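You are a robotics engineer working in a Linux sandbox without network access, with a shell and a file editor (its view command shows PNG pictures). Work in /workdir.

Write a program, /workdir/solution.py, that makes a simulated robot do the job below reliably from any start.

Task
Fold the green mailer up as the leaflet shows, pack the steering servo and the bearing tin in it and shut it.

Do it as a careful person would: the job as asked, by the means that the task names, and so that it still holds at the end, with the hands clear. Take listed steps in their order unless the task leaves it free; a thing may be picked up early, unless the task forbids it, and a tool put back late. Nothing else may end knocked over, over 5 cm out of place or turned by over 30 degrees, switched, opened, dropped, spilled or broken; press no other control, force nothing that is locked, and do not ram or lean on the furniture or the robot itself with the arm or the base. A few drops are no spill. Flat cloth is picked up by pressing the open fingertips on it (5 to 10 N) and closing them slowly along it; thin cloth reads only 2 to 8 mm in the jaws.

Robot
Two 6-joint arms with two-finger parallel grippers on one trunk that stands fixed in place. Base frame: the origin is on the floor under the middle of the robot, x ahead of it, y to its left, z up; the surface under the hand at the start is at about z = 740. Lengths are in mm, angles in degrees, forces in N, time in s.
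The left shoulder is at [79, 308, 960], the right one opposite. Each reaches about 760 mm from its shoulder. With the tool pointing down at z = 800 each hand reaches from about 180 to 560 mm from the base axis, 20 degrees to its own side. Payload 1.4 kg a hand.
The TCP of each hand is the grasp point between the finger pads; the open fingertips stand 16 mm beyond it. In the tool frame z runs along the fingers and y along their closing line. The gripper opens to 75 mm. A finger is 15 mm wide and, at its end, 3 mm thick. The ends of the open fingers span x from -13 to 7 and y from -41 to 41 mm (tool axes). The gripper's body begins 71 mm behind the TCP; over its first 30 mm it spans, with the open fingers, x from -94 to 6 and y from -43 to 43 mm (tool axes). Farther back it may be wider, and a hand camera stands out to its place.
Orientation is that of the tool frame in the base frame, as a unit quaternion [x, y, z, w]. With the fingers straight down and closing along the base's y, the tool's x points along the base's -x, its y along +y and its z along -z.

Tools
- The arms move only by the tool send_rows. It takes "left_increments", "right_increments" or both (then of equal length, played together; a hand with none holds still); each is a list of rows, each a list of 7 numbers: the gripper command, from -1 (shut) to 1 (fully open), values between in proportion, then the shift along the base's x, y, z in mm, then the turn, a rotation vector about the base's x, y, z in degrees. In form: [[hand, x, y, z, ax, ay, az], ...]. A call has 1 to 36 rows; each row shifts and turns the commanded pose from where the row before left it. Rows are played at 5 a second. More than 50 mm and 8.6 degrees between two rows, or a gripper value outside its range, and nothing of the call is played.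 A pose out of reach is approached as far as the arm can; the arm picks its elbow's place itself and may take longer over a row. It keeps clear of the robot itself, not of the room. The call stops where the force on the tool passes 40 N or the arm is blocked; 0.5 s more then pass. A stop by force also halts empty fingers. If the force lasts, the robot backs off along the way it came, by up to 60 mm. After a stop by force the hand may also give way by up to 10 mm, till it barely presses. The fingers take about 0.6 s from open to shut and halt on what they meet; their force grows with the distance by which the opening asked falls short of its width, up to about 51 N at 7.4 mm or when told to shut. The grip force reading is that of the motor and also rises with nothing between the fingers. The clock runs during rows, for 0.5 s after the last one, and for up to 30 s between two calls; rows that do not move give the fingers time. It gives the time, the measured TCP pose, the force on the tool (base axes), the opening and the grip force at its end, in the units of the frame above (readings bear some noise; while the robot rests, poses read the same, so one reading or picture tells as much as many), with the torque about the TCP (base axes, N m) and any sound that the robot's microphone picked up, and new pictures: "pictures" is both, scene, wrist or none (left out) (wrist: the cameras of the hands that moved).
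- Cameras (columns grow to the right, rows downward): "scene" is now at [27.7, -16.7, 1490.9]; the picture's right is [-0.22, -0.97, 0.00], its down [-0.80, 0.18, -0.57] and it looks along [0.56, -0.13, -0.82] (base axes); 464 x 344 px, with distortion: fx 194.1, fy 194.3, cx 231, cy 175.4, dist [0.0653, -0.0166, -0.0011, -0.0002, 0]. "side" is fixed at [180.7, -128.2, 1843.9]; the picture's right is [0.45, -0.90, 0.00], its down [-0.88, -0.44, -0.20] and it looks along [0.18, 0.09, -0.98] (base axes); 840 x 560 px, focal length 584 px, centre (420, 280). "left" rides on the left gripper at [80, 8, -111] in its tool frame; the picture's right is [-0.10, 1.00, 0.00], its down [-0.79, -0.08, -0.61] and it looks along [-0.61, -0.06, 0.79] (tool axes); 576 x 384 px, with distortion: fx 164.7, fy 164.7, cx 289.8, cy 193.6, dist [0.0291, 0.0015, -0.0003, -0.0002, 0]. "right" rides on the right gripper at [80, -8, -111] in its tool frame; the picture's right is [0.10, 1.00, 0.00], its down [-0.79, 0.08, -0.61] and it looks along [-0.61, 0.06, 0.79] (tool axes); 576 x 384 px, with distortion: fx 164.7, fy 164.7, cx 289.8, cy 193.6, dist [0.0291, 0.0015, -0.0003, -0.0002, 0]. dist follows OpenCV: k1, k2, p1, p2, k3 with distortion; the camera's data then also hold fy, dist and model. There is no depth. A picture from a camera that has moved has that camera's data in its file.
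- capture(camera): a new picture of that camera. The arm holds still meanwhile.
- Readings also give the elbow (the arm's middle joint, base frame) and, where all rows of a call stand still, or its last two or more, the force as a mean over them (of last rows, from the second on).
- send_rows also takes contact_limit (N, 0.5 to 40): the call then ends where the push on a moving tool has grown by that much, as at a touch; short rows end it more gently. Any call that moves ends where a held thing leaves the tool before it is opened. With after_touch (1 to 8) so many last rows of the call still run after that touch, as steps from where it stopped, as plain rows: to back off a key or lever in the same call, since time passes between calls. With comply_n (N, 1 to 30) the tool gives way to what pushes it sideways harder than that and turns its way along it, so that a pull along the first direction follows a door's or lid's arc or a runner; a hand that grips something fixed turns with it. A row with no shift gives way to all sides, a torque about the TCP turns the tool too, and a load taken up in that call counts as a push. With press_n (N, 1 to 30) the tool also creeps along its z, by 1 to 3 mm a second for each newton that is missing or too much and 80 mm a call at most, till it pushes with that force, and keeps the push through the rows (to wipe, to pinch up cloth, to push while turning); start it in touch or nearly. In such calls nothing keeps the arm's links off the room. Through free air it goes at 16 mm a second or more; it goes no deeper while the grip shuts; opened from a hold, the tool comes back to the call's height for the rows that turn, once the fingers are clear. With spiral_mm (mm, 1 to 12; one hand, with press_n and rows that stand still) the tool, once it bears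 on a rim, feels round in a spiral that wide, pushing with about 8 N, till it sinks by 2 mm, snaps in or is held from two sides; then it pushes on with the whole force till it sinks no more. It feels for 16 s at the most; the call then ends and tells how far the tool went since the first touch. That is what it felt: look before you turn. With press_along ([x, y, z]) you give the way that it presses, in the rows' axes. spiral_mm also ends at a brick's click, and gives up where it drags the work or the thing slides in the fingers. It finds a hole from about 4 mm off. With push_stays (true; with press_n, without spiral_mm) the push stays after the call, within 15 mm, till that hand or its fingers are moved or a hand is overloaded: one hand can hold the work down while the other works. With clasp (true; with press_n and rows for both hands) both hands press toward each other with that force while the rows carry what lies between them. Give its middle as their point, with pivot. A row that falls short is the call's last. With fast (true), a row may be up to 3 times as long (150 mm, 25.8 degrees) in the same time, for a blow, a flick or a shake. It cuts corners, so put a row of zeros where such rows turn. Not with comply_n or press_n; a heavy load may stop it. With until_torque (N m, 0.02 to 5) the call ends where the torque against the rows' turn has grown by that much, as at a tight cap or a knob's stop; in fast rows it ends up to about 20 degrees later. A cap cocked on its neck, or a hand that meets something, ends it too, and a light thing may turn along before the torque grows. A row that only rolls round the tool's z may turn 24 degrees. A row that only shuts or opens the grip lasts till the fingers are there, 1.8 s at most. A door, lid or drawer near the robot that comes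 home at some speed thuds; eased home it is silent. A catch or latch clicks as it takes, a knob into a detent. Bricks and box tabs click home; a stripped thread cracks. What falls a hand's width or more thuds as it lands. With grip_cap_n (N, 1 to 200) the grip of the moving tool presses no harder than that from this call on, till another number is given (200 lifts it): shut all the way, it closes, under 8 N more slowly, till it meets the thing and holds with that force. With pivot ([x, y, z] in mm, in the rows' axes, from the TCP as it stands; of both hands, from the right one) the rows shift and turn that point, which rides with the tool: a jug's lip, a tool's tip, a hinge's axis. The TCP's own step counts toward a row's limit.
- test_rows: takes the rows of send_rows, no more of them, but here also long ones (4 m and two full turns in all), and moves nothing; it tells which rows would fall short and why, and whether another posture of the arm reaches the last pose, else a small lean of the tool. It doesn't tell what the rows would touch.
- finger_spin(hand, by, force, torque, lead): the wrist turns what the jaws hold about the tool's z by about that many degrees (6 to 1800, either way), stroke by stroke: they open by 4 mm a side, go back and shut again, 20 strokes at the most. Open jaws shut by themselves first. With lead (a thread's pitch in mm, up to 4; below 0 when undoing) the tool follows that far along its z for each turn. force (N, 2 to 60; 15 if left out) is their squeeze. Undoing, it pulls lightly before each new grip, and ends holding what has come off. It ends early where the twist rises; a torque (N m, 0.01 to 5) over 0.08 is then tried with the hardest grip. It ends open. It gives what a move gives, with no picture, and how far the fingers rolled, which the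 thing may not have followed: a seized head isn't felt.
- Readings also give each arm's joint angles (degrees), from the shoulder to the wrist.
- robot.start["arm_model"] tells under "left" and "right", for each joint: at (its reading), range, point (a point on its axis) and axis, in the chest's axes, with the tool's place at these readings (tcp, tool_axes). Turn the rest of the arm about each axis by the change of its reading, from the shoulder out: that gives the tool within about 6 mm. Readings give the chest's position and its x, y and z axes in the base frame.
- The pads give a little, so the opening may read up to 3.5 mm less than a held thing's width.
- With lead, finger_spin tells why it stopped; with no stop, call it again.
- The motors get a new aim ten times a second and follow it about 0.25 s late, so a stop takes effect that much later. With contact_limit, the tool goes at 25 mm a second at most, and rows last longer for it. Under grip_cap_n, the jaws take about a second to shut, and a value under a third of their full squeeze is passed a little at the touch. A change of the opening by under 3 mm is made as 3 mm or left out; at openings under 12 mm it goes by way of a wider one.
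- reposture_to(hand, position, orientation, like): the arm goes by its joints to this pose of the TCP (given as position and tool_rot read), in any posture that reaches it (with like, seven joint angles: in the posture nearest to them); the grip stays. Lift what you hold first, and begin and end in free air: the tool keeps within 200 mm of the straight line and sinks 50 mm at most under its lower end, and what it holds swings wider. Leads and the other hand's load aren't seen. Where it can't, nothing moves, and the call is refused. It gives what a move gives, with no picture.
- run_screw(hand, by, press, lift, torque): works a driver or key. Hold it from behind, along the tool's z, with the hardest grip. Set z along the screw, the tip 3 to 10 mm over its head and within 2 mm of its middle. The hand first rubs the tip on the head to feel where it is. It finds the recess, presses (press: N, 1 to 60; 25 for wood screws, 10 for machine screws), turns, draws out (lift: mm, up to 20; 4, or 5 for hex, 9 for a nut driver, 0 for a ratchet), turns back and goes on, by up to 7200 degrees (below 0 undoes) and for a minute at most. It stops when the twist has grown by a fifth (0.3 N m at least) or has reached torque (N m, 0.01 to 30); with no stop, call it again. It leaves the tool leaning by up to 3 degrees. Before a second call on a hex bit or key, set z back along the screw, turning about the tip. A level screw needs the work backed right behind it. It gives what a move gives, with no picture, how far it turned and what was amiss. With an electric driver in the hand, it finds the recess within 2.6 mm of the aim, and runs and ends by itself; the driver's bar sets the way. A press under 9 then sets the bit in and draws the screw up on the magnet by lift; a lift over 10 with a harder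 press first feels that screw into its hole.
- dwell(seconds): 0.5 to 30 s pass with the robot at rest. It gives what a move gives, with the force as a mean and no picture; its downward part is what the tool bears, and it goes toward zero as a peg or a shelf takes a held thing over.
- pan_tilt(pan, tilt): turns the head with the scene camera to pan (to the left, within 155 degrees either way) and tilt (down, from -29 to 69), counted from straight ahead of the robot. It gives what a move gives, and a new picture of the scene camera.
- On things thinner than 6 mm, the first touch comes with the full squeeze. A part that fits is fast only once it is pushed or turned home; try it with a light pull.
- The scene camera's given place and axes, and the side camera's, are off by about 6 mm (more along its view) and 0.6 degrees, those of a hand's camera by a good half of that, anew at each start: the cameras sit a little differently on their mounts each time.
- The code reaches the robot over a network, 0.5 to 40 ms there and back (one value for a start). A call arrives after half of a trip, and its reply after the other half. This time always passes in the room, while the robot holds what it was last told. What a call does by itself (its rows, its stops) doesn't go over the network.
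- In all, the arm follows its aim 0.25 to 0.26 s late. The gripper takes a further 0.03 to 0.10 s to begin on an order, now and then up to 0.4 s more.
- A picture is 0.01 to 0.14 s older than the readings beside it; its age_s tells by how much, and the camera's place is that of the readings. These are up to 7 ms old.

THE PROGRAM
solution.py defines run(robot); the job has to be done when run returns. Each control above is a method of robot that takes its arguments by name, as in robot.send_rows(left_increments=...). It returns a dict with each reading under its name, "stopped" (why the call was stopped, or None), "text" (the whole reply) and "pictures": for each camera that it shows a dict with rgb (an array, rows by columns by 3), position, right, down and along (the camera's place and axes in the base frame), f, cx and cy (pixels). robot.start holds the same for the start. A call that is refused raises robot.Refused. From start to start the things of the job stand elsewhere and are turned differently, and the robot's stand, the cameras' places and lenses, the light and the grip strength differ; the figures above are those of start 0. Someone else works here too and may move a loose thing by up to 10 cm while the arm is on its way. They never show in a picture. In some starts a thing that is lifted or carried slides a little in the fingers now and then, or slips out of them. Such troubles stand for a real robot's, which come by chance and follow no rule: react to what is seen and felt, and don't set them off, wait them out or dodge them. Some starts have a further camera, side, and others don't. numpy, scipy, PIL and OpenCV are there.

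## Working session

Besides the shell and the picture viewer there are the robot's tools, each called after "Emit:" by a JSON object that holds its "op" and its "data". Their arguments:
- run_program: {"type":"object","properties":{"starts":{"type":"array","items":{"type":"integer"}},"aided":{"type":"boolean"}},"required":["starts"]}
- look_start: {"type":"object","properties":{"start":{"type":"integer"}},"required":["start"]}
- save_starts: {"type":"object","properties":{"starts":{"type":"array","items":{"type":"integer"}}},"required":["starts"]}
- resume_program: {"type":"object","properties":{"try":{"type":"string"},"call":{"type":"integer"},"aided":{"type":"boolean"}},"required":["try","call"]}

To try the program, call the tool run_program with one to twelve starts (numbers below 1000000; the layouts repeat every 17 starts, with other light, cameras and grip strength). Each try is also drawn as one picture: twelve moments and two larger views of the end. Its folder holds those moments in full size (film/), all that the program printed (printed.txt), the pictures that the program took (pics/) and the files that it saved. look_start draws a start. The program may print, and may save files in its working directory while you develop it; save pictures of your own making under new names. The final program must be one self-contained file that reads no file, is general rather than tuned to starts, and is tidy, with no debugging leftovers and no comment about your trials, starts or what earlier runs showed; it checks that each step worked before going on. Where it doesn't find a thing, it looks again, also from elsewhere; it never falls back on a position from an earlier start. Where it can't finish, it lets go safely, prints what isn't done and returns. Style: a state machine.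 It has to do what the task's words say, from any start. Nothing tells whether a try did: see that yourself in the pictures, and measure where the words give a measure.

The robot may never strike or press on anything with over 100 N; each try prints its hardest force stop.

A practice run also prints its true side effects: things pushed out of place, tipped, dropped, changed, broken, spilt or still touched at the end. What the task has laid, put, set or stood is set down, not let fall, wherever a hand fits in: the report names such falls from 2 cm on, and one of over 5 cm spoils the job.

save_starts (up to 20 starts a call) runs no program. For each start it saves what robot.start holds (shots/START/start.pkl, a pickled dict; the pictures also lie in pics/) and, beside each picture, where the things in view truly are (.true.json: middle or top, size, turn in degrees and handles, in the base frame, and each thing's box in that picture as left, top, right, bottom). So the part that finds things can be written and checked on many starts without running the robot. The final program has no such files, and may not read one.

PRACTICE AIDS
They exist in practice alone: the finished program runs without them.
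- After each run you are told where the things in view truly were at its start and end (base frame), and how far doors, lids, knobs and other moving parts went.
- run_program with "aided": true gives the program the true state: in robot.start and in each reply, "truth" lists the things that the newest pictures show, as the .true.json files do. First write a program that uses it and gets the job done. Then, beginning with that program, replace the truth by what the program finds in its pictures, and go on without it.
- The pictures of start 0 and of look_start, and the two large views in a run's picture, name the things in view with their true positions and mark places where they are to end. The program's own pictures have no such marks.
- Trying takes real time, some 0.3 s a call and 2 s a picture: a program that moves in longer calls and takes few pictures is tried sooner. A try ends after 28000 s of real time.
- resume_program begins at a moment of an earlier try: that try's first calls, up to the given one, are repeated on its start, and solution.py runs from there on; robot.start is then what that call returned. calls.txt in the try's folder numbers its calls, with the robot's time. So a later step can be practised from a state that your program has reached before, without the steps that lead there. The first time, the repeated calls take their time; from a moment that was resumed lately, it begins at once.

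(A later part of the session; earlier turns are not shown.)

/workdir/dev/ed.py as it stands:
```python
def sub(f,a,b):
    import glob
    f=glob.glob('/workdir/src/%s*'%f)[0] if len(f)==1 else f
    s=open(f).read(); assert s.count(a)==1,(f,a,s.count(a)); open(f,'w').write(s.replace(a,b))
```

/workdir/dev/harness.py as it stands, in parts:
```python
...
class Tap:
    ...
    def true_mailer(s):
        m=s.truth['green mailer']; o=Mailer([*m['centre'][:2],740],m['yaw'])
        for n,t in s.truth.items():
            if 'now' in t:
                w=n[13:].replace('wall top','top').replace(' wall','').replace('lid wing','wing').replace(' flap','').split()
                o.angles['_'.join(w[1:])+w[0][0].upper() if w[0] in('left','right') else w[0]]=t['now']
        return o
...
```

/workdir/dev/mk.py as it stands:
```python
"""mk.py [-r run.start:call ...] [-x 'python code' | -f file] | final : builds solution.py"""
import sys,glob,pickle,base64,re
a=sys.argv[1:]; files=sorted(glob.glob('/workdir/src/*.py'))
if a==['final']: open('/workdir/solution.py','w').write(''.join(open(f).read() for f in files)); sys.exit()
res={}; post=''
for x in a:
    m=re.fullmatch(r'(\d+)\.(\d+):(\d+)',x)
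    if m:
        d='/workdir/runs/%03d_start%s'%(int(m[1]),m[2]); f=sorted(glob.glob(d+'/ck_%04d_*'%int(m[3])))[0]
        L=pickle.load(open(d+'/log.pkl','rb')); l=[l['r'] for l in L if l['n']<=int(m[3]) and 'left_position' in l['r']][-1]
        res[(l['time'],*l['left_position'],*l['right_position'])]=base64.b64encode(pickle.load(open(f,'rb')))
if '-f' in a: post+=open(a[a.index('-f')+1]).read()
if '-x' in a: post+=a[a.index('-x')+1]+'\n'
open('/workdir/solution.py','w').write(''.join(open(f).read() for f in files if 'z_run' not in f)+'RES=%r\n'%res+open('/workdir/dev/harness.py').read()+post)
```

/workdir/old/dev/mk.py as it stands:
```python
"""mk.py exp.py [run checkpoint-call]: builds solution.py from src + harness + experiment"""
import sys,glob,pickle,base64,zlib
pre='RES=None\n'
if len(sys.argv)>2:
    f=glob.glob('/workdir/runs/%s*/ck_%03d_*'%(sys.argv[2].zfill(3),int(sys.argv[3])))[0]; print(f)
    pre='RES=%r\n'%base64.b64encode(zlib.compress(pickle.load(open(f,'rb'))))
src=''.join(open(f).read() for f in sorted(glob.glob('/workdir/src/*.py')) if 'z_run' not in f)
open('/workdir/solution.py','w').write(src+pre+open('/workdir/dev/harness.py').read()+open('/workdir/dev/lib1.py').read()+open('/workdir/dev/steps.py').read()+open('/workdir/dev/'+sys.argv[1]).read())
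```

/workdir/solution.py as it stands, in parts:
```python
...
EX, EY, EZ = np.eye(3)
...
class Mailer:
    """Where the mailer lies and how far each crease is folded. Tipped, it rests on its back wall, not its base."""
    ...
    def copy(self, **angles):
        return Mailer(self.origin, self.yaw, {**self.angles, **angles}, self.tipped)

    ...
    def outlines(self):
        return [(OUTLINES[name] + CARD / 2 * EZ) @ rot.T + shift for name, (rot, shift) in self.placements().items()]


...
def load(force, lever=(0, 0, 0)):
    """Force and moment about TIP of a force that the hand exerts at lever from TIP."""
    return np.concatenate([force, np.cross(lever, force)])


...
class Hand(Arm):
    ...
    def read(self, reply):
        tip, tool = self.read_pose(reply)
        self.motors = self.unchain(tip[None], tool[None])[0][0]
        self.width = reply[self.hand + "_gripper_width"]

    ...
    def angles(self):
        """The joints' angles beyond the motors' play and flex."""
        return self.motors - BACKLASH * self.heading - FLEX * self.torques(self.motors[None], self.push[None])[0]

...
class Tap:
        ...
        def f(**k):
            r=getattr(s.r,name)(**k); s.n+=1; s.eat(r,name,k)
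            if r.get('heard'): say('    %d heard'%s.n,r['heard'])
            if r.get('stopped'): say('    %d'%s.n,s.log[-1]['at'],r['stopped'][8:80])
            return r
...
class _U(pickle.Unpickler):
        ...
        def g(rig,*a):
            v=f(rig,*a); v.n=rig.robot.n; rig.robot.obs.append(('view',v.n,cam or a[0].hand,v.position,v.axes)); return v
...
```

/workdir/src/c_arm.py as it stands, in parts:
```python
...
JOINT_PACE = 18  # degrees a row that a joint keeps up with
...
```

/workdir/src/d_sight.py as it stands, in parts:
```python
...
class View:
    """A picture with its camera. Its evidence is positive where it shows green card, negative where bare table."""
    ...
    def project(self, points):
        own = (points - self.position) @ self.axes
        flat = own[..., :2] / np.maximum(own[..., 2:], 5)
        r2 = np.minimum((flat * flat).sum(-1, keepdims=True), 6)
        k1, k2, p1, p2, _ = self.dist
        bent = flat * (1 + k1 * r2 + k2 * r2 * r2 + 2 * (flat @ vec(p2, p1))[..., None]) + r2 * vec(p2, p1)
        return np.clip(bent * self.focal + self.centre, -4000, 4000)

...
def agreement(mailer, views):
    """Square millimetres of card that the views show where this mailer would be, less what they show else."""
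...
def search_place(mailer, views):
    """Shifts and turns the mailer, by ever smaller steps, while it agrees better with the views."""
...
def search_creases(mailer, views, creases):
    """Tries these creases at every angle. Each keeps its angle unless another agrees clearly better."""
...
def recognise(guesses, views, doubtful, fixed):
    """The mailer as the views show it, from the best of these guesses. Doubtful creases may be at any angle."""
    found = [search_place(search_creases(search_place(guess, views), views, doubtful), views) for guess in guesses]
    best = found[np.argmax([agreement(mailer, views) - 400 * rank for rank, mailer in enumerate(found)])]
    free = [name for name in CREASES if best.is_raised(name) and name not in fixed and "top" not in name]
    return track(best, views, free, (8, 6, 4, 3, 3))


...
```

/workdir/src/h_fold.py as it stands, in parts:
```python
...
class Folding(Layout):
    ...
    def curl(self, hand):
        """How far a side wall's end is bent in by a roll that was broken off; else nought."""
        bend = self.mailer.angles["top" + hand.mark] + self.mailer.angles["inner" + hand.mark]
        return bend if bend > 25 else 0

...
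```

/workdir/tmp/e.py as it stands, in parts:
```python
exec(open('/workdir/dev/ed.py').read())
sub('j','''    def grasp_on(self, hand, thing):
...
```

```bash
cd /workdir && cat > tmp/obsv.py <<'EOF'
"""views and guesses of a dev run's observe steps"""
import sys,glob,pickle,json,cv2,numpy as np
G={'__name__':'sol'}; exec(compile(''.join(open(f).read() for f in sorted(glob.glob('/workdir/src/*.py'))),'solution.py','exec'),G)
globals().update({k:v for k,v in G.items() if k!='__name__'})
np.set_printoptions(precision=0,suppress=True,linewidth=200)
def observations(d):
    L=pickle.load(open(d+'/log.pkl','rb'))[1:]; O=pickle.load(open(d+'/obs.pkl','rb'))
    fs=sorted(glob.glob(d+'/pics/*.png'),key=lambda f:int(f.split('/')[-1].split('_')[0])); fs=[f for f in fs if '/000_' not in f]
    pic=dict(zip([l['n'] for l in L if l['name'] in('capture','pan_tilt')],fs)); V={o[1]:o for o in O if o[0]=='view'}
    def view(n):
        p=pic[n]; v=View(dict(json.load(open(p[:-3]+'json')),rgb=cv2.imread(p)[...,::-1].copy())); v.position,v.axes=V[n][3:5]; return v
    for o in O:
        if o[0]=='observe': yield o[1],(lambda o=o:[view(n) for n in range(o[1]-o[2]+1,o[1]+1)]),[Mailer(*g) for g in o[3]],o[4],o[6]
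def overlay(ms,views,out,zoom=2):
    ims=[]
    for v in views:
        im=cv2.resize(v.rgb.astype(np.uint8)[...,::-1],None,fx=zoom,fy=zoom,interpolation=cv2.INTER_CUBIC)
        for m,c in zip(ms,[(0,0,255),(255,255,0)]):
            for o in m.outlines(): cv2.polylines(im,[np.round((v.project(o)+.5)*zoom).astype(np.int32)],True,c,1)
        c=(v.project(ms[0].origin+40*EZ)*zoom).astype(int); x0=int(np.clip(c[0]-300,0,im.shape[1]-600)); y0=int(np.clip(c[1]-250,0,im.shape[0]-500)); ims.append(im[y0:y0+500,x0:x0+600])
    cv2.imwrite(out,np.hstack(ims))
EOF
cat > tmp/t13.py <<'EOF'
exec(open('/workdir/tmp/obsv.py').read())
for d,n in (('runs/107_start4002',264),('runs/107_start4003',309)):
    for k,vs,gs,truth,a in observations(d):
        if k==n:
            vs=vs(); f=recognise(gs,vs,*a); print(d,a[0],f.angles['front_earR'],f.angles['front'],[g.angles['front_earR'] for g in gs])
            for v in vs: 
                s=np.array([agreement(f.copy(front_earR=x),[v]) for x in range(0,97,6)]); print(s-s[14])
            overlay([f,f.copy(front_earR=84)],vs,'tmp/ov_%d.png'%n)
EOF
python3 tmp/t13.py; sed -n 235,250p src/d_sight.py
```

```text
runs/107_start4002 ['front_earR', 'back_earR'] 19.859934876769753 77.86697865227305 [84, np.float64(-7.016091915289859)]
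[0. 0. 0. 0. 0. 0. 0. 0. 0. 0. 0. 0. 0. 0. 0. 0. 0.]
[ -68.   -9.  -54.  -94. -129. -146. -137. -137. -132. -132. -102.  -74.  -53.   -7.    0.   51.   57.]
[-1392.  -836.  -325.   -24.     0.     0.     0.     0.     0.     0.     0.     0.     0.     0.     0.     0.     0.]
runs/107_start4003 ['front_earR', 'back_earR'] 22.709446378885623 76.75259940431977 [84, np.float64(3.873952862708849)]
[0. 0. 0. 0. 0. 0. 0. 0. 0. 0. 0. 0. 0. 0. 0. 0. 0.]
[  52.  101.   41.   -6.  -57.  -93.  -96. -102. -125. -125. -130.  -97.  -95.  -60.    0.   47.   97.]
[-1885. -1201.  -670.  -207.     0.     0.     0.     0.     0.     0.     0.     0.     0.     0.     0.     0.     0.]
    free = [name for name in CREASES if best.is_raised(name) and name not in fixed and "top" not in name]
    return track(best, views, free, (8, 6, 4, 3, 3))


def share_seen(mailer, views):
    """Of what the views show where the mailer is meant to be, how much is card rather than table."""
    masks = [cv2.erode(cover(mailer, view), np.ones((5, 5)))[::2, ::2] > 0 for view in views]
    card = sum(view.card[mask].sum() for view, mask in zip(views, masks))
    return card / (card + sum(view.wood[mask].sum() for view, mask in zip(views, masks)) + 50)


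def top_view(view, image, grid):
    """The image laid out on a level grid of places."""
    return sample(image.astype(np.float32), np.where(view.shows(grid, 0)[..., None], view.project(grid), -9))
```

View /workdir/tmp/ov_264.png

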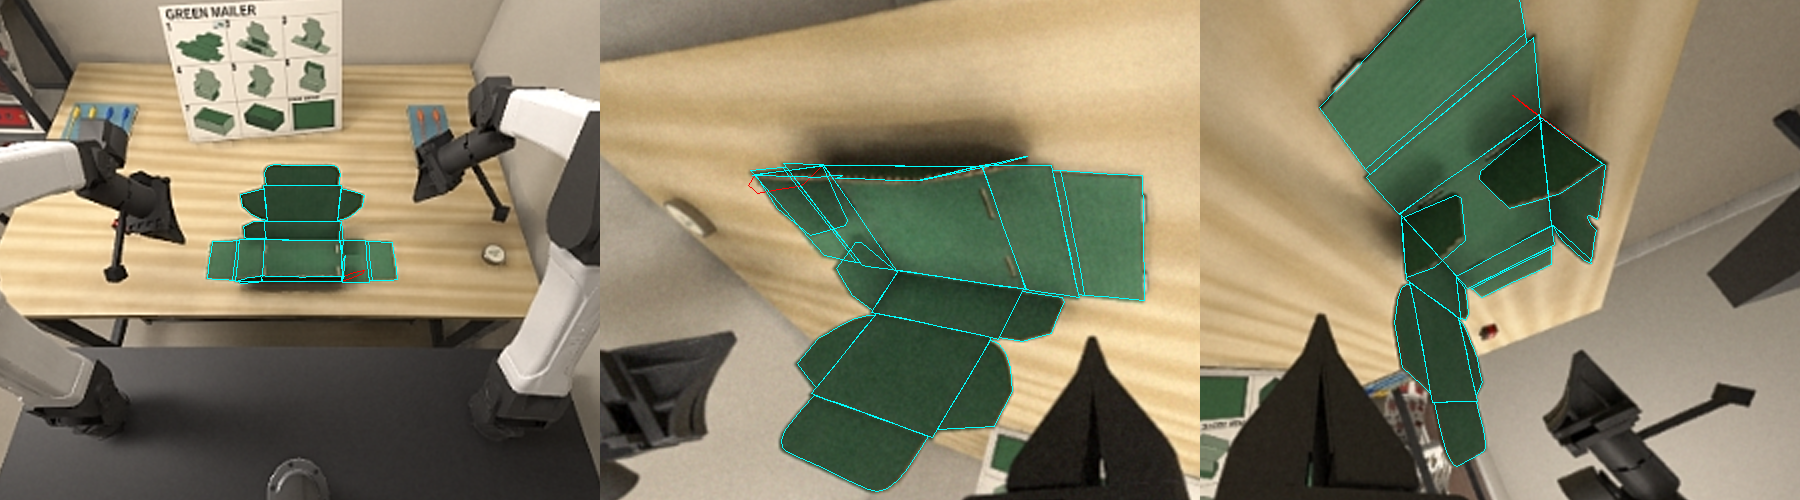

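```bash
cd /workdir && cat > tmp/t14.py <<'EOF'
exec(open('/workdir/tmp/obsv.py').read())
def true_angles(truth):
    o={}
    for n,t in truth.items():
        if 'now' in t:
            w=n[13:].replace('wall top','top').replace(' wall','').replace('lid wing','wing').replace(' flap','').split()
            o['_'.join(w[1:])+w[0][0].upper() if w[0] in('left','right') else w[0]]=t['now']
    return o
out=[]
for d in sys.argv[2:]:
  try:
    for k,vs,gs,truth,a in observations(d):
        if len(gs)<2 or len(a)<2 or not truth or gs[0].angles['back']in(15,30) : continue
        vs=vs(); T=true_angles(truth)
        f=[search_place(search_creases(search_place(g,vs),vs,a[0]),vs) for g in gs]
        err=[max([abs(x.angles[c]-T.get(c,0)) for c in a[0] if c[:3] not in('top','inn')]+[0]) for x in f]
        diff=agreement(f[1],vs)-agreement(f[0],vs)
        if diff>100 or err[1]<err[0]-8: print(d[5:],k,'diff %.0f'%diff,'err %.0f %.0f'%tuple(err),a[0] if len(a[0])<5 else 'all',flush=True)
  except Exception as e: print(d,repr(e)[:80])
EOF
ls -d runs/08[5-9]* runs/09* runs/10* | while read d; do [ -f $d/obs.pkl ] && echo $d; done > tmp/ds.txt; wc -l tmp/ds.txt
(timeout 560 python3 tmp/t14.py x $(awk 'NR%2==0' tmp/ds.txt) > tmp/o1.txt 2>&1 & timeout 560 python3 tmp/t14.py x $(awk 'NR%2==1' tmp/ds.txt) > tmp/o2.txt 2>&1; wait); cat tmp/o1.txt tmp/o2.txt | sort
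```

```text
37 tmp/ds.txt
085_start1001 568 diff 421 err 2 4 ['lid', 'tuck']
085_start1006 298 diff 454 err 0 78 ['front_earR', 'back_earR']
096_start2009 280 diff 117 err 1 84 ['front_earR', 'back_earR']
096_start2011 330 diff 151 err 2 86 ['front_earR', 'back_earR']
096_start2011 535 diff 107 err 0 2 ['tuck']
096_start2014 278 diff 119 err 2 81 ['front_earR', 'back_earR']
096_start2014 327 diff 190 err 3 1 ['front', 'outerR']
096_start2015 204 diff 321 err 2 0 ['front']
096_start2015 294 diff 421 err 4 0 ['back']
096_start2015 367 diff 357 err 2 79 ['front_earR', 'back_earR']
096_start2016 292 diff 131 err 2 80 ['front_earR', 'back_earR']
096_start2018 187 diff 655 err 0 5 ['front']
096_start2018 296 diff 148 err 3 79 ['front_earR', 'back_earR']
096_start2018 509 diff 502 err 1 1 ['tuck']
096_start2019 259 diff 475 err 4 0 ['back']
096_start2019 379 diff 411 err 3 2 ['front', 'outerR']
096_start2020 325 diff 269 err 3 80 ['front_earR', 'back_earR']
096_start2022 262 diff 539 err 2 86 ['front_earR', 'back_earR']
098_start3002 228 diff 151 err 0 5 ['front']
098_start3002 709 diff 122 err 6 6 ['tuck']
098_start3008 283 diff 250 err 2 86 ['front_earR', 'back_earR']
100_start3008 383 diff -176 err 33 21 ['outerL', 'topL', 'innerL']
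101_start3008 429 diff 273 err 83 83 ['outerL', 'innerL', 'back_earL']
101_start3008 438 diff 3851 err 21 77 all
102_start3008 427 diff 1406 err 38 1 ['outerL', 'innerL', 'back_earL']
104_start3008 397 diff 322 err 1 85 ['front_earL']
105_start3008 406 diff 89 err 86 67 ['front_earL']
106_start3008 402 diff 4597 err 79 85 ['front_earL']
106_start3008 455 diff 27897 err 6 72 all
107_start3002 274 diff 112 err 0 84 ['front_earR', 'back_earR']
107_start3002 397 diff 565 err 3 4 ['wingR']
107_start3008 285 diff 114 err 1 78 ['front_earR', 'back_earR']
107_start3008 309 diff 135 err 2 88 ['front_earL', 'back_earL']
107_start3008 409 diff 205 err 3 4 ['wingR']
107_start4001 255 diff 1759 err 4 0 ['back']
107_start4001 327 diff 182 err 2 78 ['front_earR', 'back_earR']
107_start4002 107 diff 161 err 2 2 ['front']
107_start4002 168 diff 946 err 1 1 ['back']
107_start4002 264 diff 413 err 3 84 ['front_earR', 'back_earR']
107_start4003 309 diff 608 err 2 80 ['front_earR', 'back_earR']
107_start4004 223 diff 528 err 0 5 ['front']
107_start4005 295 diff 151 err 1 77 ['front_earR', 'back_earR']
107_start4006 397 diff 241 err 2 80 ['front_earR', 'back_earR']
107_start4006 518 diff 403 err 5 6 ['wingR']
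```

```bash
cd /workdir && python3 - <<'EOF'
exec(open('/workdir/dev/ed.py').read())
sub('d','- 400 * rank','- 900 * rank')
EOF
python3 dev/mk.py && awk 'length>120' src/*.py
```

```text
(no output)
```

Emit:
{"op": "run_program", "data": {"starts": [4006,4007,4008,4009,4010,4011,4012,4013,4014,4015,4016,4017], "aided": true}}

```text
start 4006: the program ran to its end; ended at 1284 s after 586 calls; force stops 0; side effects: none; picture: runs/109_start4006/film.png
truly, at the start (base frame, mm): green mailer middle [440.0, 125.0, 741.0], turned -70.0 degrees; steering servo middle [480.0, 342.0, 750.0], turned -82.0 degrees; green mailer inside top [443.0, 126.0, 743.0], turned -70.0 degrees; bearing tin middle [436.0, -275.0, 748.0], turned -84.0 degrees; green mailer left inner wall middle [377.0, 300.0, 741.0], turned to 0.0 degrees (shut 90.0, open 0.0); green mailer left wall top middle [388.0, 269.0, 741.0], turned to 0.0 degrees (shut 90.0, open 0.0); green mailer left outer wall middle [399.0, 238.0, 741.0], turned to -0.0 degrees (shut 90.0, open 0.0); green mailer left front ear middle [325.0, 202.0, 741.0], turned to -0.0 degrees (shut 90.0, open 0.0); green mailer left back ear middle [479.0, 257.0, 741.0], turned to 0.0 degrees (shut 90.0, open 0.0)
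truly, at the end (base frame, mm): green mailer middle [388.0, 16.0, 741.0], turned -103.0 degrees; steering servo middle [402.0, 45.0, 753.0], turned -6.0 degrees; green mailer inside top [392.0, 15.0, 743.0], turned -103.0 degrees; bearing tin middle [384.0, -13.0, 751.0], turned -100.0 degrees; green mailer left front ear middle [378.0, 108.0, 770.0], turned to 89.5 degrees (shut 90.0, open 0.0); green mailer left wall top middle [408.0, 101.0, 801.0], turned to 82.8 degrees (shut 90.0, open 0.0); green mailer left outer wall middle [409.0, 104.0, 771.0], turned to 89.6 degrees (shut 90.0, open 0.0); green mailer left inner wall middle [407.0, 97.0, 772.0], turned to 96.4 degrees (shut 90.0, open 0.0); green mailer right wall top middle [368.0, -70.0, 801.0], turned to 79.2 degrees (shut 90.0, open 0.0); green mailer left lid wing middle [406.0, 90.0, 777.0], turned to 96.2 degrees (shut 90.0, open 0.0); green mailer right outer wall middle [367.0, -73.0, 771.0], turned to 89.6 degrees (shut 90.0, open 0.0); green mailer right front ear middle [338.0, -63.0, 770.0], turned to 89.5 degrees (shut 90.0, open 0.0); green mailer right inner wall middle [369.0, -66.0, 773.0], turned to 100.0 degrees (shut 90.0, open 0.0); green mailer left back ear middle [437.0, 94.0, 769.0], turned to 89.5 degrees (shut 90.0, open 0.0); green mailer right back ear middle [397.0, -77.0, 769.0], turned to 89.5 degrees (shut 90.0, open 0.0); green mailer right lid wing middle [371.0, -61.0, 777.0], turned to 92.0 degrees (shut 90.0, open 0.0)
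truly, parts that move: green mailer left inner wall turns from 90 (shut) to 0 (open) degrees: 0 at the start, -0.5 to 108.2 on the way, 96.4 at the end; green mailer left wall top turns from 90 (shut) to 0 (open) degrees: 0 at the start, -4.2 to 98.5 on the way, 82.8 at the end; green mailer left outer wall turns from 90 (shut) to 0 (open) degrees: -0 at the start, -0 to 90.4 on the way, 89.6 at the end; green mailer left front ear turns from 90 (shut) to 0 (open) degrees: -0 at the start, -18.3 to 146.4 on the way, 89.5 at the end; green mailer left back ear turns from 90 (shut) to 0 (open) degrees: 0 at the start, -1.1 to 141.5 on the way, 89.5 at the end; green mailer left lid wing turns from 90 (shut) to 0 (open) degrees: 0 at the start, 0 to 160.9 on the way, 96.2 at the end; green mailer front wall turns from 90 (shut) to 0 (open) degrees: 0 at the start, 0 to 142.9 on the way, 89.2 at the end; green mailer back wall turns from 90 (shut) to 0 (open) degrees: -0 at the start, -0 to 91.3 on the way, 91.2 at the end
586 END done

start 4007: the program ran to its end; ended at 1242 s after 567 calls; force stops 0; side effects: none; picture: runs/109_start4007/film.png
truly, at the start (base frame, mm): green mailer middle [471.0, 0.0, 741.0], turned -78.0 degrees; steering servo middle [559.0, 280.0, 750.0], turned -104.0 degrees; green mailer inside top [475.0, 1.0, 743.0], turned -78.0 degrees; bearing tin middle [525.0, -394.0, 748.0], turned -75.0 degrees; green mailer left inner wall middle [432.0, 182.0, 741.0], turned to 0.0 degrees (shut 90.0, open 0.0); green mailer left wall top middle [439.0, 150.0, 741.0], turned to 0.0 degrees (shut 90.0, open 0.0)
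truly, at the end (base frame, mm): green mailer middle [389.0, 21.0, 741.0], turned -101.0 degrees; steering servo middle [400.0, 48.0, 753.0], turned 170.0 degrees; green mailer inside top [393.0, 20.0, 743.0], turned -101.0 degrees; bearing tin middle [392.0, -9.0, 751.0], turned -87.0 degrees; green mailer left front ear middle [375.0, 113.0, 770.0], turned to 89.5 degrees (shut 90.0, open 0.0); green mailer left wall top middle [405.0, 107.0, 801.0], turned to 84.2 degrees (shut 90.0, open 0.0); green mailer left outer wall middle [406.0, 111.0, 771.0], turned to 89.6 degrees (shut 90.0, open 0.0); green mailer left inner wall middle [404.0, 104.0, 772.0], turned to 95.1 degrees (shut 90.0, open 0.0); green mailer left lid wing middle [404.0, 98.0, 777.0], turned to 93.6 degrees (shut 90.0, open 0.0); green mailer right wall top middle [373.0, -65.0, 801.0], turned to 79.3 degrees (shut 90.0, open 0.0); green mailer left back ear middle [434.0, 102.0, 769.0], turned to 89.5 degrees (shut 90.0, open 0.0); green mailer right front ear middle [343.0, -59.0, 770.0], turned to 89.5 degrees (shut 90.0, open 0.0); green mailer right outer wall middle [372.0, -68.0, 771.0], turned to 89.6 degrees (shut 90.0, open 0.0); green mailer right inner wall middle [373.0, -61.0, 773.0], turned to 99.9 degrees (shut 90.0, open 0.0)
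truly, parts that move: green mailer left inner wall turns from 90 (shut) to 0 (open) degrees: 0 at the start, -2.1 to 108.4 on the way, 95.1 at the end; green mailer left wall top turns from 90 (shut) to 0 (open) degrees: 0 at the start, -2.4 to 98.6 on the way, 84.2 at the end; green mailer right front ear turns from 90 (shut) to 0 (open) degrees: -0 at the start, -14.9 to 142.6 on the way, 89.5 at the end; green mailer right inner wall turns from 90 (shut) to 0 (open) degrees: 0 at the start, 0 to 111.9 on the way, 99.9 at the end; green mailer left front ear turns from 90 (shut) to 0 (open) degrees: -0 at the start, -14.9 to 146.4 on the way, 89.5 at the end; green mailer right wall top turns from 90 (shut) to 0 (open) degrees: 0 at the start, -0.1 to 88.3 on the way, 79.3 at the end; green mailer left outer wall turns from 90 (shut) to 0 (open) degrees: -0 at the start, -3.8 to 90.4 on the way, 89.6 at the end; green mailer front wall turns from 90 (shut) to 0 (open) degrees: 0 at the start, -0.2 to 142 on the way, 89.3 at the end
567 END done

start 4008: the program ran to its end; ended at 1189 s after 542 calls; force stops 0; side effects: none; picture: runs/109_start4008/film.png
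truly, at the start (base frame, mm): green mailer middle [279.0, 63.0, 741.0], turned -78.0 degrees; steering servo middle [380.0, 336.0, 750.0], turned -76.0 degrees; green mailer inside top [283.0, 64.0, 743.0], turned -78.0 degrees; bearing tin middle [379.0, -311.0, 748.0], turned -120.0 degrees; green mailer right inner wall middle [317.0, -118.0, 741.0], turned to 0.0 degrees (shut 90.0, open 0.0); green mailer right wall top middle [310.0, -87.0, 741.0], turned to 0.0 degrees (shut 90.0, open 0.0); green mailer right outer wall middle [304.0, -54.0, 741.0], turned to -0.0 degrees (shut 90.0, open 0.0); green mailer left back ear middle [336.0, 189.0, 741.0], turned to 0.0 degrees (shut 90.0, open 0.0); green mailer right front ear middle [221.0, -62.0, 741.0], turned to -0.0 degrees (shut 90.0, open 0.0); green mailer right back ear middle [382.0, -28.0, 741.0], turned to 0.0 degrees (shut 90.0, open 0.0); green mailer left wall top middle [247.0, 214.0, 741.0], turned to 0.0 degrees (shut 90.0, open 0.0); green mailer left outer wall middle [254.0, 181.0, 741.0], turned to -0.0 degrees (shut 90.0, open 0.0); green mailer left inner wall middle [241.0, 245.0, 741.0], turned to 0.0 degrees (shut 90.0, open 0.0); green mailer left lid wing middle [420.0, 197.0, 741.0], turned to 0.0 degrees (shut 90.0, open 0.0); green mailer back wall middle [361.0, 81.0, 741.0], turned to -0.0 degrees (shut 90.0, open 0.0); green mailer right lid wing middle [462.0, -1.0, 741.0], turned to 0.0 degrees (shut 90.0, open 0.0)
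truly, at the end (base frame, mm): green mailer middle [386.0, 14.0, 741.0], turned -102.0 degrees; steering servo middle [397.0, 42.0, 753.0], turned -9.0 degrees; green mailer inside top [390.0, 13.0, 743.0], turned -102.0 degrees; bearing tin middle [381.0, -19.0, 751.0], turned -136.0 degrees; green mailer left front ear middle [374.0, 106.0, 770.0], turned to 89.5 degrees (shut 90.0, open 0.0); green mailer left wall top middle [404.0, 100.0, 801.0], turned to 84.6 degrees (shut 90.0, open 0.0); green mailer left outer wall middle [405.0, 103.0, 771.0], turned to 89.5 degrees (shut 90.0, open 0.0); green mailer right wall top middle [367.0, -72.0, 801.0], turned to 79.6 degrees (shut 90.0, open 0.0); green mailer left inner wall middle [403.0, 96.0, 772.0], turned to 94.7 degrees (shut 90.0, open 0.0); blue phase lead middle [604.0, 467.0, 750.0]; orange phase lead middle [603.0, -409.0, 750.0]; green mailer left lid wing middle [403.0, 90.0, 777.0], turned to 94.9 degrees (shut 90.0, open 0.0); green mailer right outer wall middle [367.0, -75.0, 771.0], turned to 89.6 degrees (shut 90.0, open 0.0); green mailer right front ear middle [337.0, -65.0, 770.0], turned to 89.5 degrees (shut 90.0, open 0.0); green mailer right inner wall middle [368.0, -68.0, 773.0], turned to 99.6 degrees (shut 90.0, open 0.0); green mailer right lid wing middle [370.0, -63.0, 777.0], turned to 91.3 degrees (shut 90.0, open 0.0)
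truly, parts that move: green mailer right inner wall turns from 90 (shut) to 0 (open) degrees: 0 at the start, 0 to 111.9 on the way, 99.6 at the end; green mailer right wall top turns from 90 (shut) to 0 (open) degrees: 0 at the start, 0 to 85 on the way, 79.6 at the end; green mailer right outer wall turns from 90 (shut) to 0 (open) degrees: -0 at the start, -0 to 90.4 on the way, 89.6 at the end; green mailer left back ear turns from 90 (shut) to 0 (open) degrees: 0 at the start, -1 to 141.5 on the way, 89.5 at the end; green mailer right front ear turns from 90 (shut) to 0 (open) degrees: -0 at the start, -16.1 to 141.7 on the way, 89.5 at the end; green mailer right back ear turns from 90 (shut) to 0 (open) degrees: 0 at the start, -11.8 to 137.1 on the way, 89.5 at the end; green mailer left wall top turns from 90 (shut) to 0 (open) degrees: 0 at the start, -2.7 to 98.8 on the way, 84.6 at the end; green mailer left outer wall turns from 90 (shut) to 0 (open) degrees: -0 at the start, -0.9 to 90.4 on the way, 89.5 at the end
542 END done

start 4009: the program ran to its end; ended at 1188 s after 561 calls; force stops 0; side effects: none; picture: runs/109_start4009/film.png
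truly, at the start (base frame, mm): green mailer middle [299.0, -6.0, 741.0], turned -118.0 degrees; steering servo middle [337.0, 376.0, 750.0], turned -106.0 degrees; green mailer inside top [302.0, -7.0, 743.0], turned -118.0 degrees; bearing tin middle [358.0, -277.0, 748.0], turned -97.0 degrees; green mailer left front ear middle [278.0, 131.0, 741.0], turned to -0.0 degrees (shut 90.0, open 0.0); green mailer left outer wall middle [355.0, 101.0, 741.0], turned to -0.0 degrees (shut 90.0, open 0.0); green mailer right back ear middle [320.0, -142.0, 741.0], turned to 0.0 degrees (shut 90.0, open 0.0); green mailer left wall top middle [370.0, 130.0, 741.0], turned to 0.0 degrees (shut 90.0, open 0.0); green mailer back wall middle [373.0, -44.0, 741.0], turned to -0.0 degrees (shut 90.0, open 0.0); green mailer left inner wall middle [385.0, 159.0, 741.0], turned to 0.0 degrees (shut 90.0, open 0.0); green mailer right outer wall middle [243.0, -112.0, 741.0], turned to -0.0 degrees (shut 90.0, open 0.0); green mailer right wall top middle [227.0, -141.0, 741.0], turned to 0.0 degrees (shut 90.0, open 0.0); green mailer right lid wing middle [399.0, -172.0, 741.0], turned to 0.0 degrees (shut 90.0, open 0.0); green mailer lid middle [445.0, -82.0, 741.0], turned to -0.0 degrees (shut 90.0, open 0.0); green mailer front wall middle [225.0, 33.0, 741.0], turned to 0.0 degrees (shut 90.0, open 0.0); green mailer right inner wall middle [212.0, -170.0, 741.0], turned to 0.0 degrees (shut 90.0, open 0.0)
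truly, at the end (base frame, mm): green mailer middle [405.0, 14.0, 741.0], turned -101.0 degrees; steering servo middle [418.0, 39.0, 753.0], turned 170.0 degrees; green mailer inside top [409.0, 13.0, 743.0], turned -101.0 degrees; bearing tin middle [403.0, -12.0, 751.0], turned -155.0 degrees; green mailer left front ear middle [391.0, 106.0, 770.0], turned to 89.5 degrees (shut 90.0, open 0.0); green mailer left wall top middle [421.0, 100.0, 801.0], turned to 84.0 degrees (shut 90.0, open 0.0); orange phase lead middle [603.0, -409.0, 750.0]; blue phase lead middle [604.0, 467.0, 750.0]; green mailer right wall top middle [388.0, -72.0, 801.0], turned to 81.3 degrees (shut 90.0, open 0.0); green mailer left outer wall middle [422.0, 104.0, 771.0], turned to 89.6 degrees (shut 90.0, open 0.0); green mailer left inner wall middle [421.0, 97.0, 772.0], turned to 95.3 degrees (shut 90.0, open 0.0); green mailer left lid wing middle [420.0, 90.0, 777.0], turned to 95.0 degrees (shut 90.0, open 0.0); yellow phase lead middle [603.0, 557.0, 750.0]; green mailer right front ear middle [358.0, -66.0, 770.0], turned to 89.5 degrees (shut 90.0, open 0.0); green mailer right outer wall middle [387.0, -75.0, 771.0], turned to 89.6 degrees (shut 90.0, open 0.0); green mailer right inner wall middle [389.0, -68.0, 773.0], turned to 98.0 degrees (shut 90.0, open 0.0)
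truly, parts that move: green mailer left front ear turns from 90 (shut) to 0 (open) degrees: -0 at the start, -18.6 to 140.9 on the way, 89.5 at the end; green mailer left outer wall turns from 90 (shut) to 0 (open) degrees: -0 at the start, -0 to 90.4 on the way, 89.6 at the end; green mailer right back ear turns from 90 (shut) to 0 (open) degrees: 0 at the start, -10.8 to 138.2 on the way, 89.5 at the end; green mailer left wall top turns from 90 (shut) to 0 (open) degrees: 0 at the start, 0 to 98.5 on the way, 84 at the end; green mailer back wall turns from 90 (shut) to 0 (open) degrees: -0 at the start, -0 to 91.3 on the way, 91.2 at the end; green mailer left inner wall turns from 90 (shut) to 0 (open) degrees: 0 at the start, 0 to 107.4 on the way, 95.3 at the end; green mailer right outer wall turns from 90 (shut) to 0 (open) degrees: -0 at the start, -0.5 to 90.4 on the way, 89.6 at the end; green mailer right wall top turns from 90 (shut) to 0 (open) degrees: 0 at the start, -2.6 to 90.8 on the way, 81.3 at the end
561 END done

start 4010: the program ran to its end; ended at 1160 s after 523 calls; force stops 0; side effects: none; picture: runs/109_start4010/film.png
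truly, at the start (base frame, mm): green mailer middle [364.0, -44.0, 741.0], turned -73.0 degrees; steering servo middle [481.0, 223.0, 750.0], turned -75.0 degrees; green mailer inside top [367.0, -43.0, 743.0], turned -73.0 degrees; bearing tin middle [467.0, -410.0, 748.0], turned -74.0 degrees; green mailer right inner wall middle [419.0, -221.0, 741.0], turned to 0.0 degrees (shut 90.0, open 0.0); green mailer right front ear middle [318.0, -175.0, 741.0], turned to -0.0 degrees (shut 90.0, open 0.0); yellow phase lead middle [703.0, 457.0, 750.0]; green mailer right wall top middle [409.0, -191.0, 741.0], turned to 0.0 degrees (shut 90.0, open 0.0); green mailer left inner wall middle [308.0, 133.0, 741.0], turned to 0.0 degrees (shut 90.0, open 0.0); blue phase lead middle [704.0, 367.0, 750.0]; green mailer right outer wall middle [400.0, -159.0, 741.0], turned to -0.0 degrees (shut 90.0, open 0.0); first lead board middle [728.0, 412.0, 743.0], turned -90.0 degrees; green mailer left wall top middle [318.0, 102.0, 741.0], turned to 0.0 degrees (shut 90.0, open 0.0)
truly, at the end (base frame, mm): green mailer middle [396.0, 1.0, 741.0], turned -99.0 degrees; steering servo middle [411.0, 30.0, 753.0], turned -7.0 degrees; green mailer inside top [400.0, 0.0, 743.0], turned -99.0 degrees; bearing tin middle [396.0, -22.0, 751.0], turned -85.0 degrees; green mailer right wall top middle [382.0, -86.0, 801.0], turned to 81.1 degrees (shut 90.0, open 0.0); green mailer left front ear middle [379.0, 92.0, 770.0], turned to 89.5 degrees (shut 90.0, open 0.0); green mailer left wall top middle [410.0, 88.0, 801.0], turned to 83.9 degrees (shut 90.0, open 0.0); green mailer right front ear middle [352.0, -81.0, 770.0], turned to 89.5 degrees (shut 90.0, open 0.0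); green mailer right outer wall middle [381.0, -89.0, 771.0], turned to 89.6 degrees (shut 90.0, open 0.0); green mailer left outer wall middle [410.0, 91.0, 771.0], turned to 89.6 degrees (shut 90.0, open 0.0); green mailer right inner wall middle [382.0, -82.0, 773.0], turned to 98.1 degrees (shut 90.0, open 0.0); green mailer left inner wall middle [409.0, 84.0, 772.0], turned to 95.3 degrees (shut 90.0, open 0.0); green mailer right lid wing middle [384.0, -77.0, 777.0], turned to 92.4 degrees (shut 90.0, open 0.0); green mailer left lid wing middle [409.0, 78.0, 777.0], turned to 93.9 degrees (shut 90.0, open 0.0); green mailer right back ear middle [411.0, -90.0, 769.0], turned to 89.5 degrees (shut 90.0, open 0.0); green mailer left back ear middle [439.0, 83.0, 769.0], turned to 89.5 degrees (shut 90.0, open 0.0)
truly, parts that move: green mailer right inner wall turns from 90 (shut) to 0 (open) degrees: 0 at the start, 0 to 111 on the way, 98.1 at the end; green mailer right front ear turns from 90 (shut) to 0 (open) degrees: -0 at the start, -14.3 to 144 on the way, 89.5 at the end; green mailer right wall top turns from 90 (shut) to 0 (open) degrees: 0 at the start, 0 to 89.8 on the way, 81.1 at the end; green mailer left inner wall turns from 90 (shut) to 0 (open) degrees: 0 at the start, -0.6 to 110.5 on the way, 95.3 at the end; green mailer right outer wall turns from 90 (shut) to 0 (open) degrees: -0 at the start, -0 to 90.4 on the way, 89.6 at the end; green mailer left wall top turns from 90 (shut) to 0 (open) degrees: 0 at the start, -7 to 99 on the way, 83.9 at the end; green mailer front wall turns from 90 (shut) to 0 (open) degrees: 0 at the start, 0 to 141.7 on the way, 89.2 at the end; green mailer right back ear turns from 90 (shut) to 0 (open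) degrees: 0 at the start, -11.1 to 139.1 on the way, 89.5 at the end
523 END done

start 4011: the program ran to its end; ended at 1130 s after 510 calls; force stops 0; side effects: none; picture: runs/109_start4011/film.png
truly, at the start (base frame, mm): green mailer middle [246.0, -22.0, 741.0], turned -122.0 degrees; steering servo middle [349.0, 315.0, 750.0], turned -114.0 degrees; green mailer inside top [249.0, -24.0, 743.0], turned -122.0 degrees; bearing tin middle [337.0, -327.0, 748.0], turned -58.0 degrees; green mailer left wall top middle [328.0, 108.0, 741.0], turned to 0.0 degrees (shut 90.0, open 0.0); green mailer left outer wall middle [310.0, 80.0, 741.0], turned to -0.0 degrees (shut 90.0, open 0.0); green mailer left inner wall middle [345.0, 135.0, 741.0], turned to 0.0 degrees (shut 90.0, open 0.0); green mailer left front ear middle [236.0, 116.0, 741.0], turned to -0.0 degrees (shut 90.0, open 0.0); green mailer left back ear middle [375.0, 28.0, 741.0], turned to 0.0 degrees (shut 90.0, open 0.0); green mailer back wall middle [317.0, -67.0, 741.0], turned to -0.0 degrees (shut 90.0, open 0.0); green mailer right back ear middle [256.0, -160.0, 741.0], turned to 0.0 degrees (shut 90.0, open 0.0); green mailer right lid wing middle [332.0, -196.0, 741.0], turned to 0.0 degrees (shut 90.0, open 0.0); green mailer lid middle [386.0, -110.0, 741.0], turned to -0.0 degrees (shut 90.0, open 0.0); green mailer front wall middle [176.0, 23.0, 741.0], turned to 0.0 degrees (shut 90.0, open 0.0); green mailer right outer wall middle [182.0, -124.0, 741.0], turned to -0.0 degrees (shut 90.0, open 0.0); green mailer left lid wing middle [440.0, -25.0, 741.0], turned to 0.0 degrees (shut 90.0, open 0.0)
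truly, at the end (base frame, mm): green mailer middle [399.0, 18.0, 741.0], turned -99.0 degrees; steering servo middle [408.0, 44.0, 753.0], turned 172.0 degrees; green mailer inside top [403.0, 18.0, 743.0], turned -99.0 degrees; bearing tin middle [399.0, -9.0, 751.0], turned -130.0 degrees; green mailer left front ear middle [383.0, 110.0, 770.0], turned to 89.5 degrees (shut 90.0, open 0.0); green mailer left wall top middle [413.0, 105.0, 801.0], turned to 85.2 degrees (shut 90.0, open 0.0); orange phase lead middle [603.0, -459.0, 750.0]; green mailer left outer wall middle [414.0, 108.0, 771.0], turned to 89.5 degrees (shut 90.0, open 0.0); blue phase lead middle [604.0, 417.0, 750.0]; yellow phase lead middle [603.0, 507.0, 750.0]; green mailer left inner wall middle [413.0, 101.0, 772.0], turned to 94.1 degrees (shut 90.0, open 0.0); green mailer right wall top middle [385.0, -68.0, 801.0], turned to 79.8 degrees (shut 90.0, open 0.0); green mailer left lid wing middle [413.0, 96.0, 777.0], turned to 92.0 degrees (shut 90.0, open 0.0); green mailer right outer wall middle [385.0, -72.0, 771.0], turned to 89.6 degrees (shut 90.0, open 0.0); green mailer left back ear middle [443.0, 100.0, 769.0], turned to 89.5 degrees (shut 90.0, open 0.0); green mailer right inner wall middle [386.0, -65.0, 773.0], turned to 99.4 degrees (shut 90.0, open 0.0)
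truly, parts that move: green mailer left wall top turns from 90 (shut) to 0 (open) degrees: 0 at the start, 0 to 99.3 on the way, 85.2 at the end; green mailer left outer wall turns from 90 (shut) to 0 (open) degrees: -0 at the start, -0 to 90.4 on the way, 89.5 at the end; green mailer left inner wall turns from 90 (shut) to 0 (open) degrees: 0 at the start, 0 to 106.9 on the way, 94.1 at the end; green mailer left front ear turns from 90 (shut) to 0 (open) degrees: -0 at the start, -18.9 to 143.5 on the way, 89.5 at the end; green mailer left back ear turns from 90 (shut) to 0 (open) degrees: 0 at the start, -1.1 to 139.2 on the way, 89.5 at the end; green mailer back wall turns from 90 (shut) to 0 (open) degrees: -0 at the start, -0.1 to 91.3 on the way, 91.2 at the end; green mailer right back ear turns from 90 (shut) to 0 (open) degrees: 0 at the start, -10.8 to 140.1 on the way, 89.5 at the end; green mailer right lid wing turns from 90 (shut) to 0 (open) degrees: 0 at the start, 0 to 158.3 on the way, 89.5 at the end
510 END done

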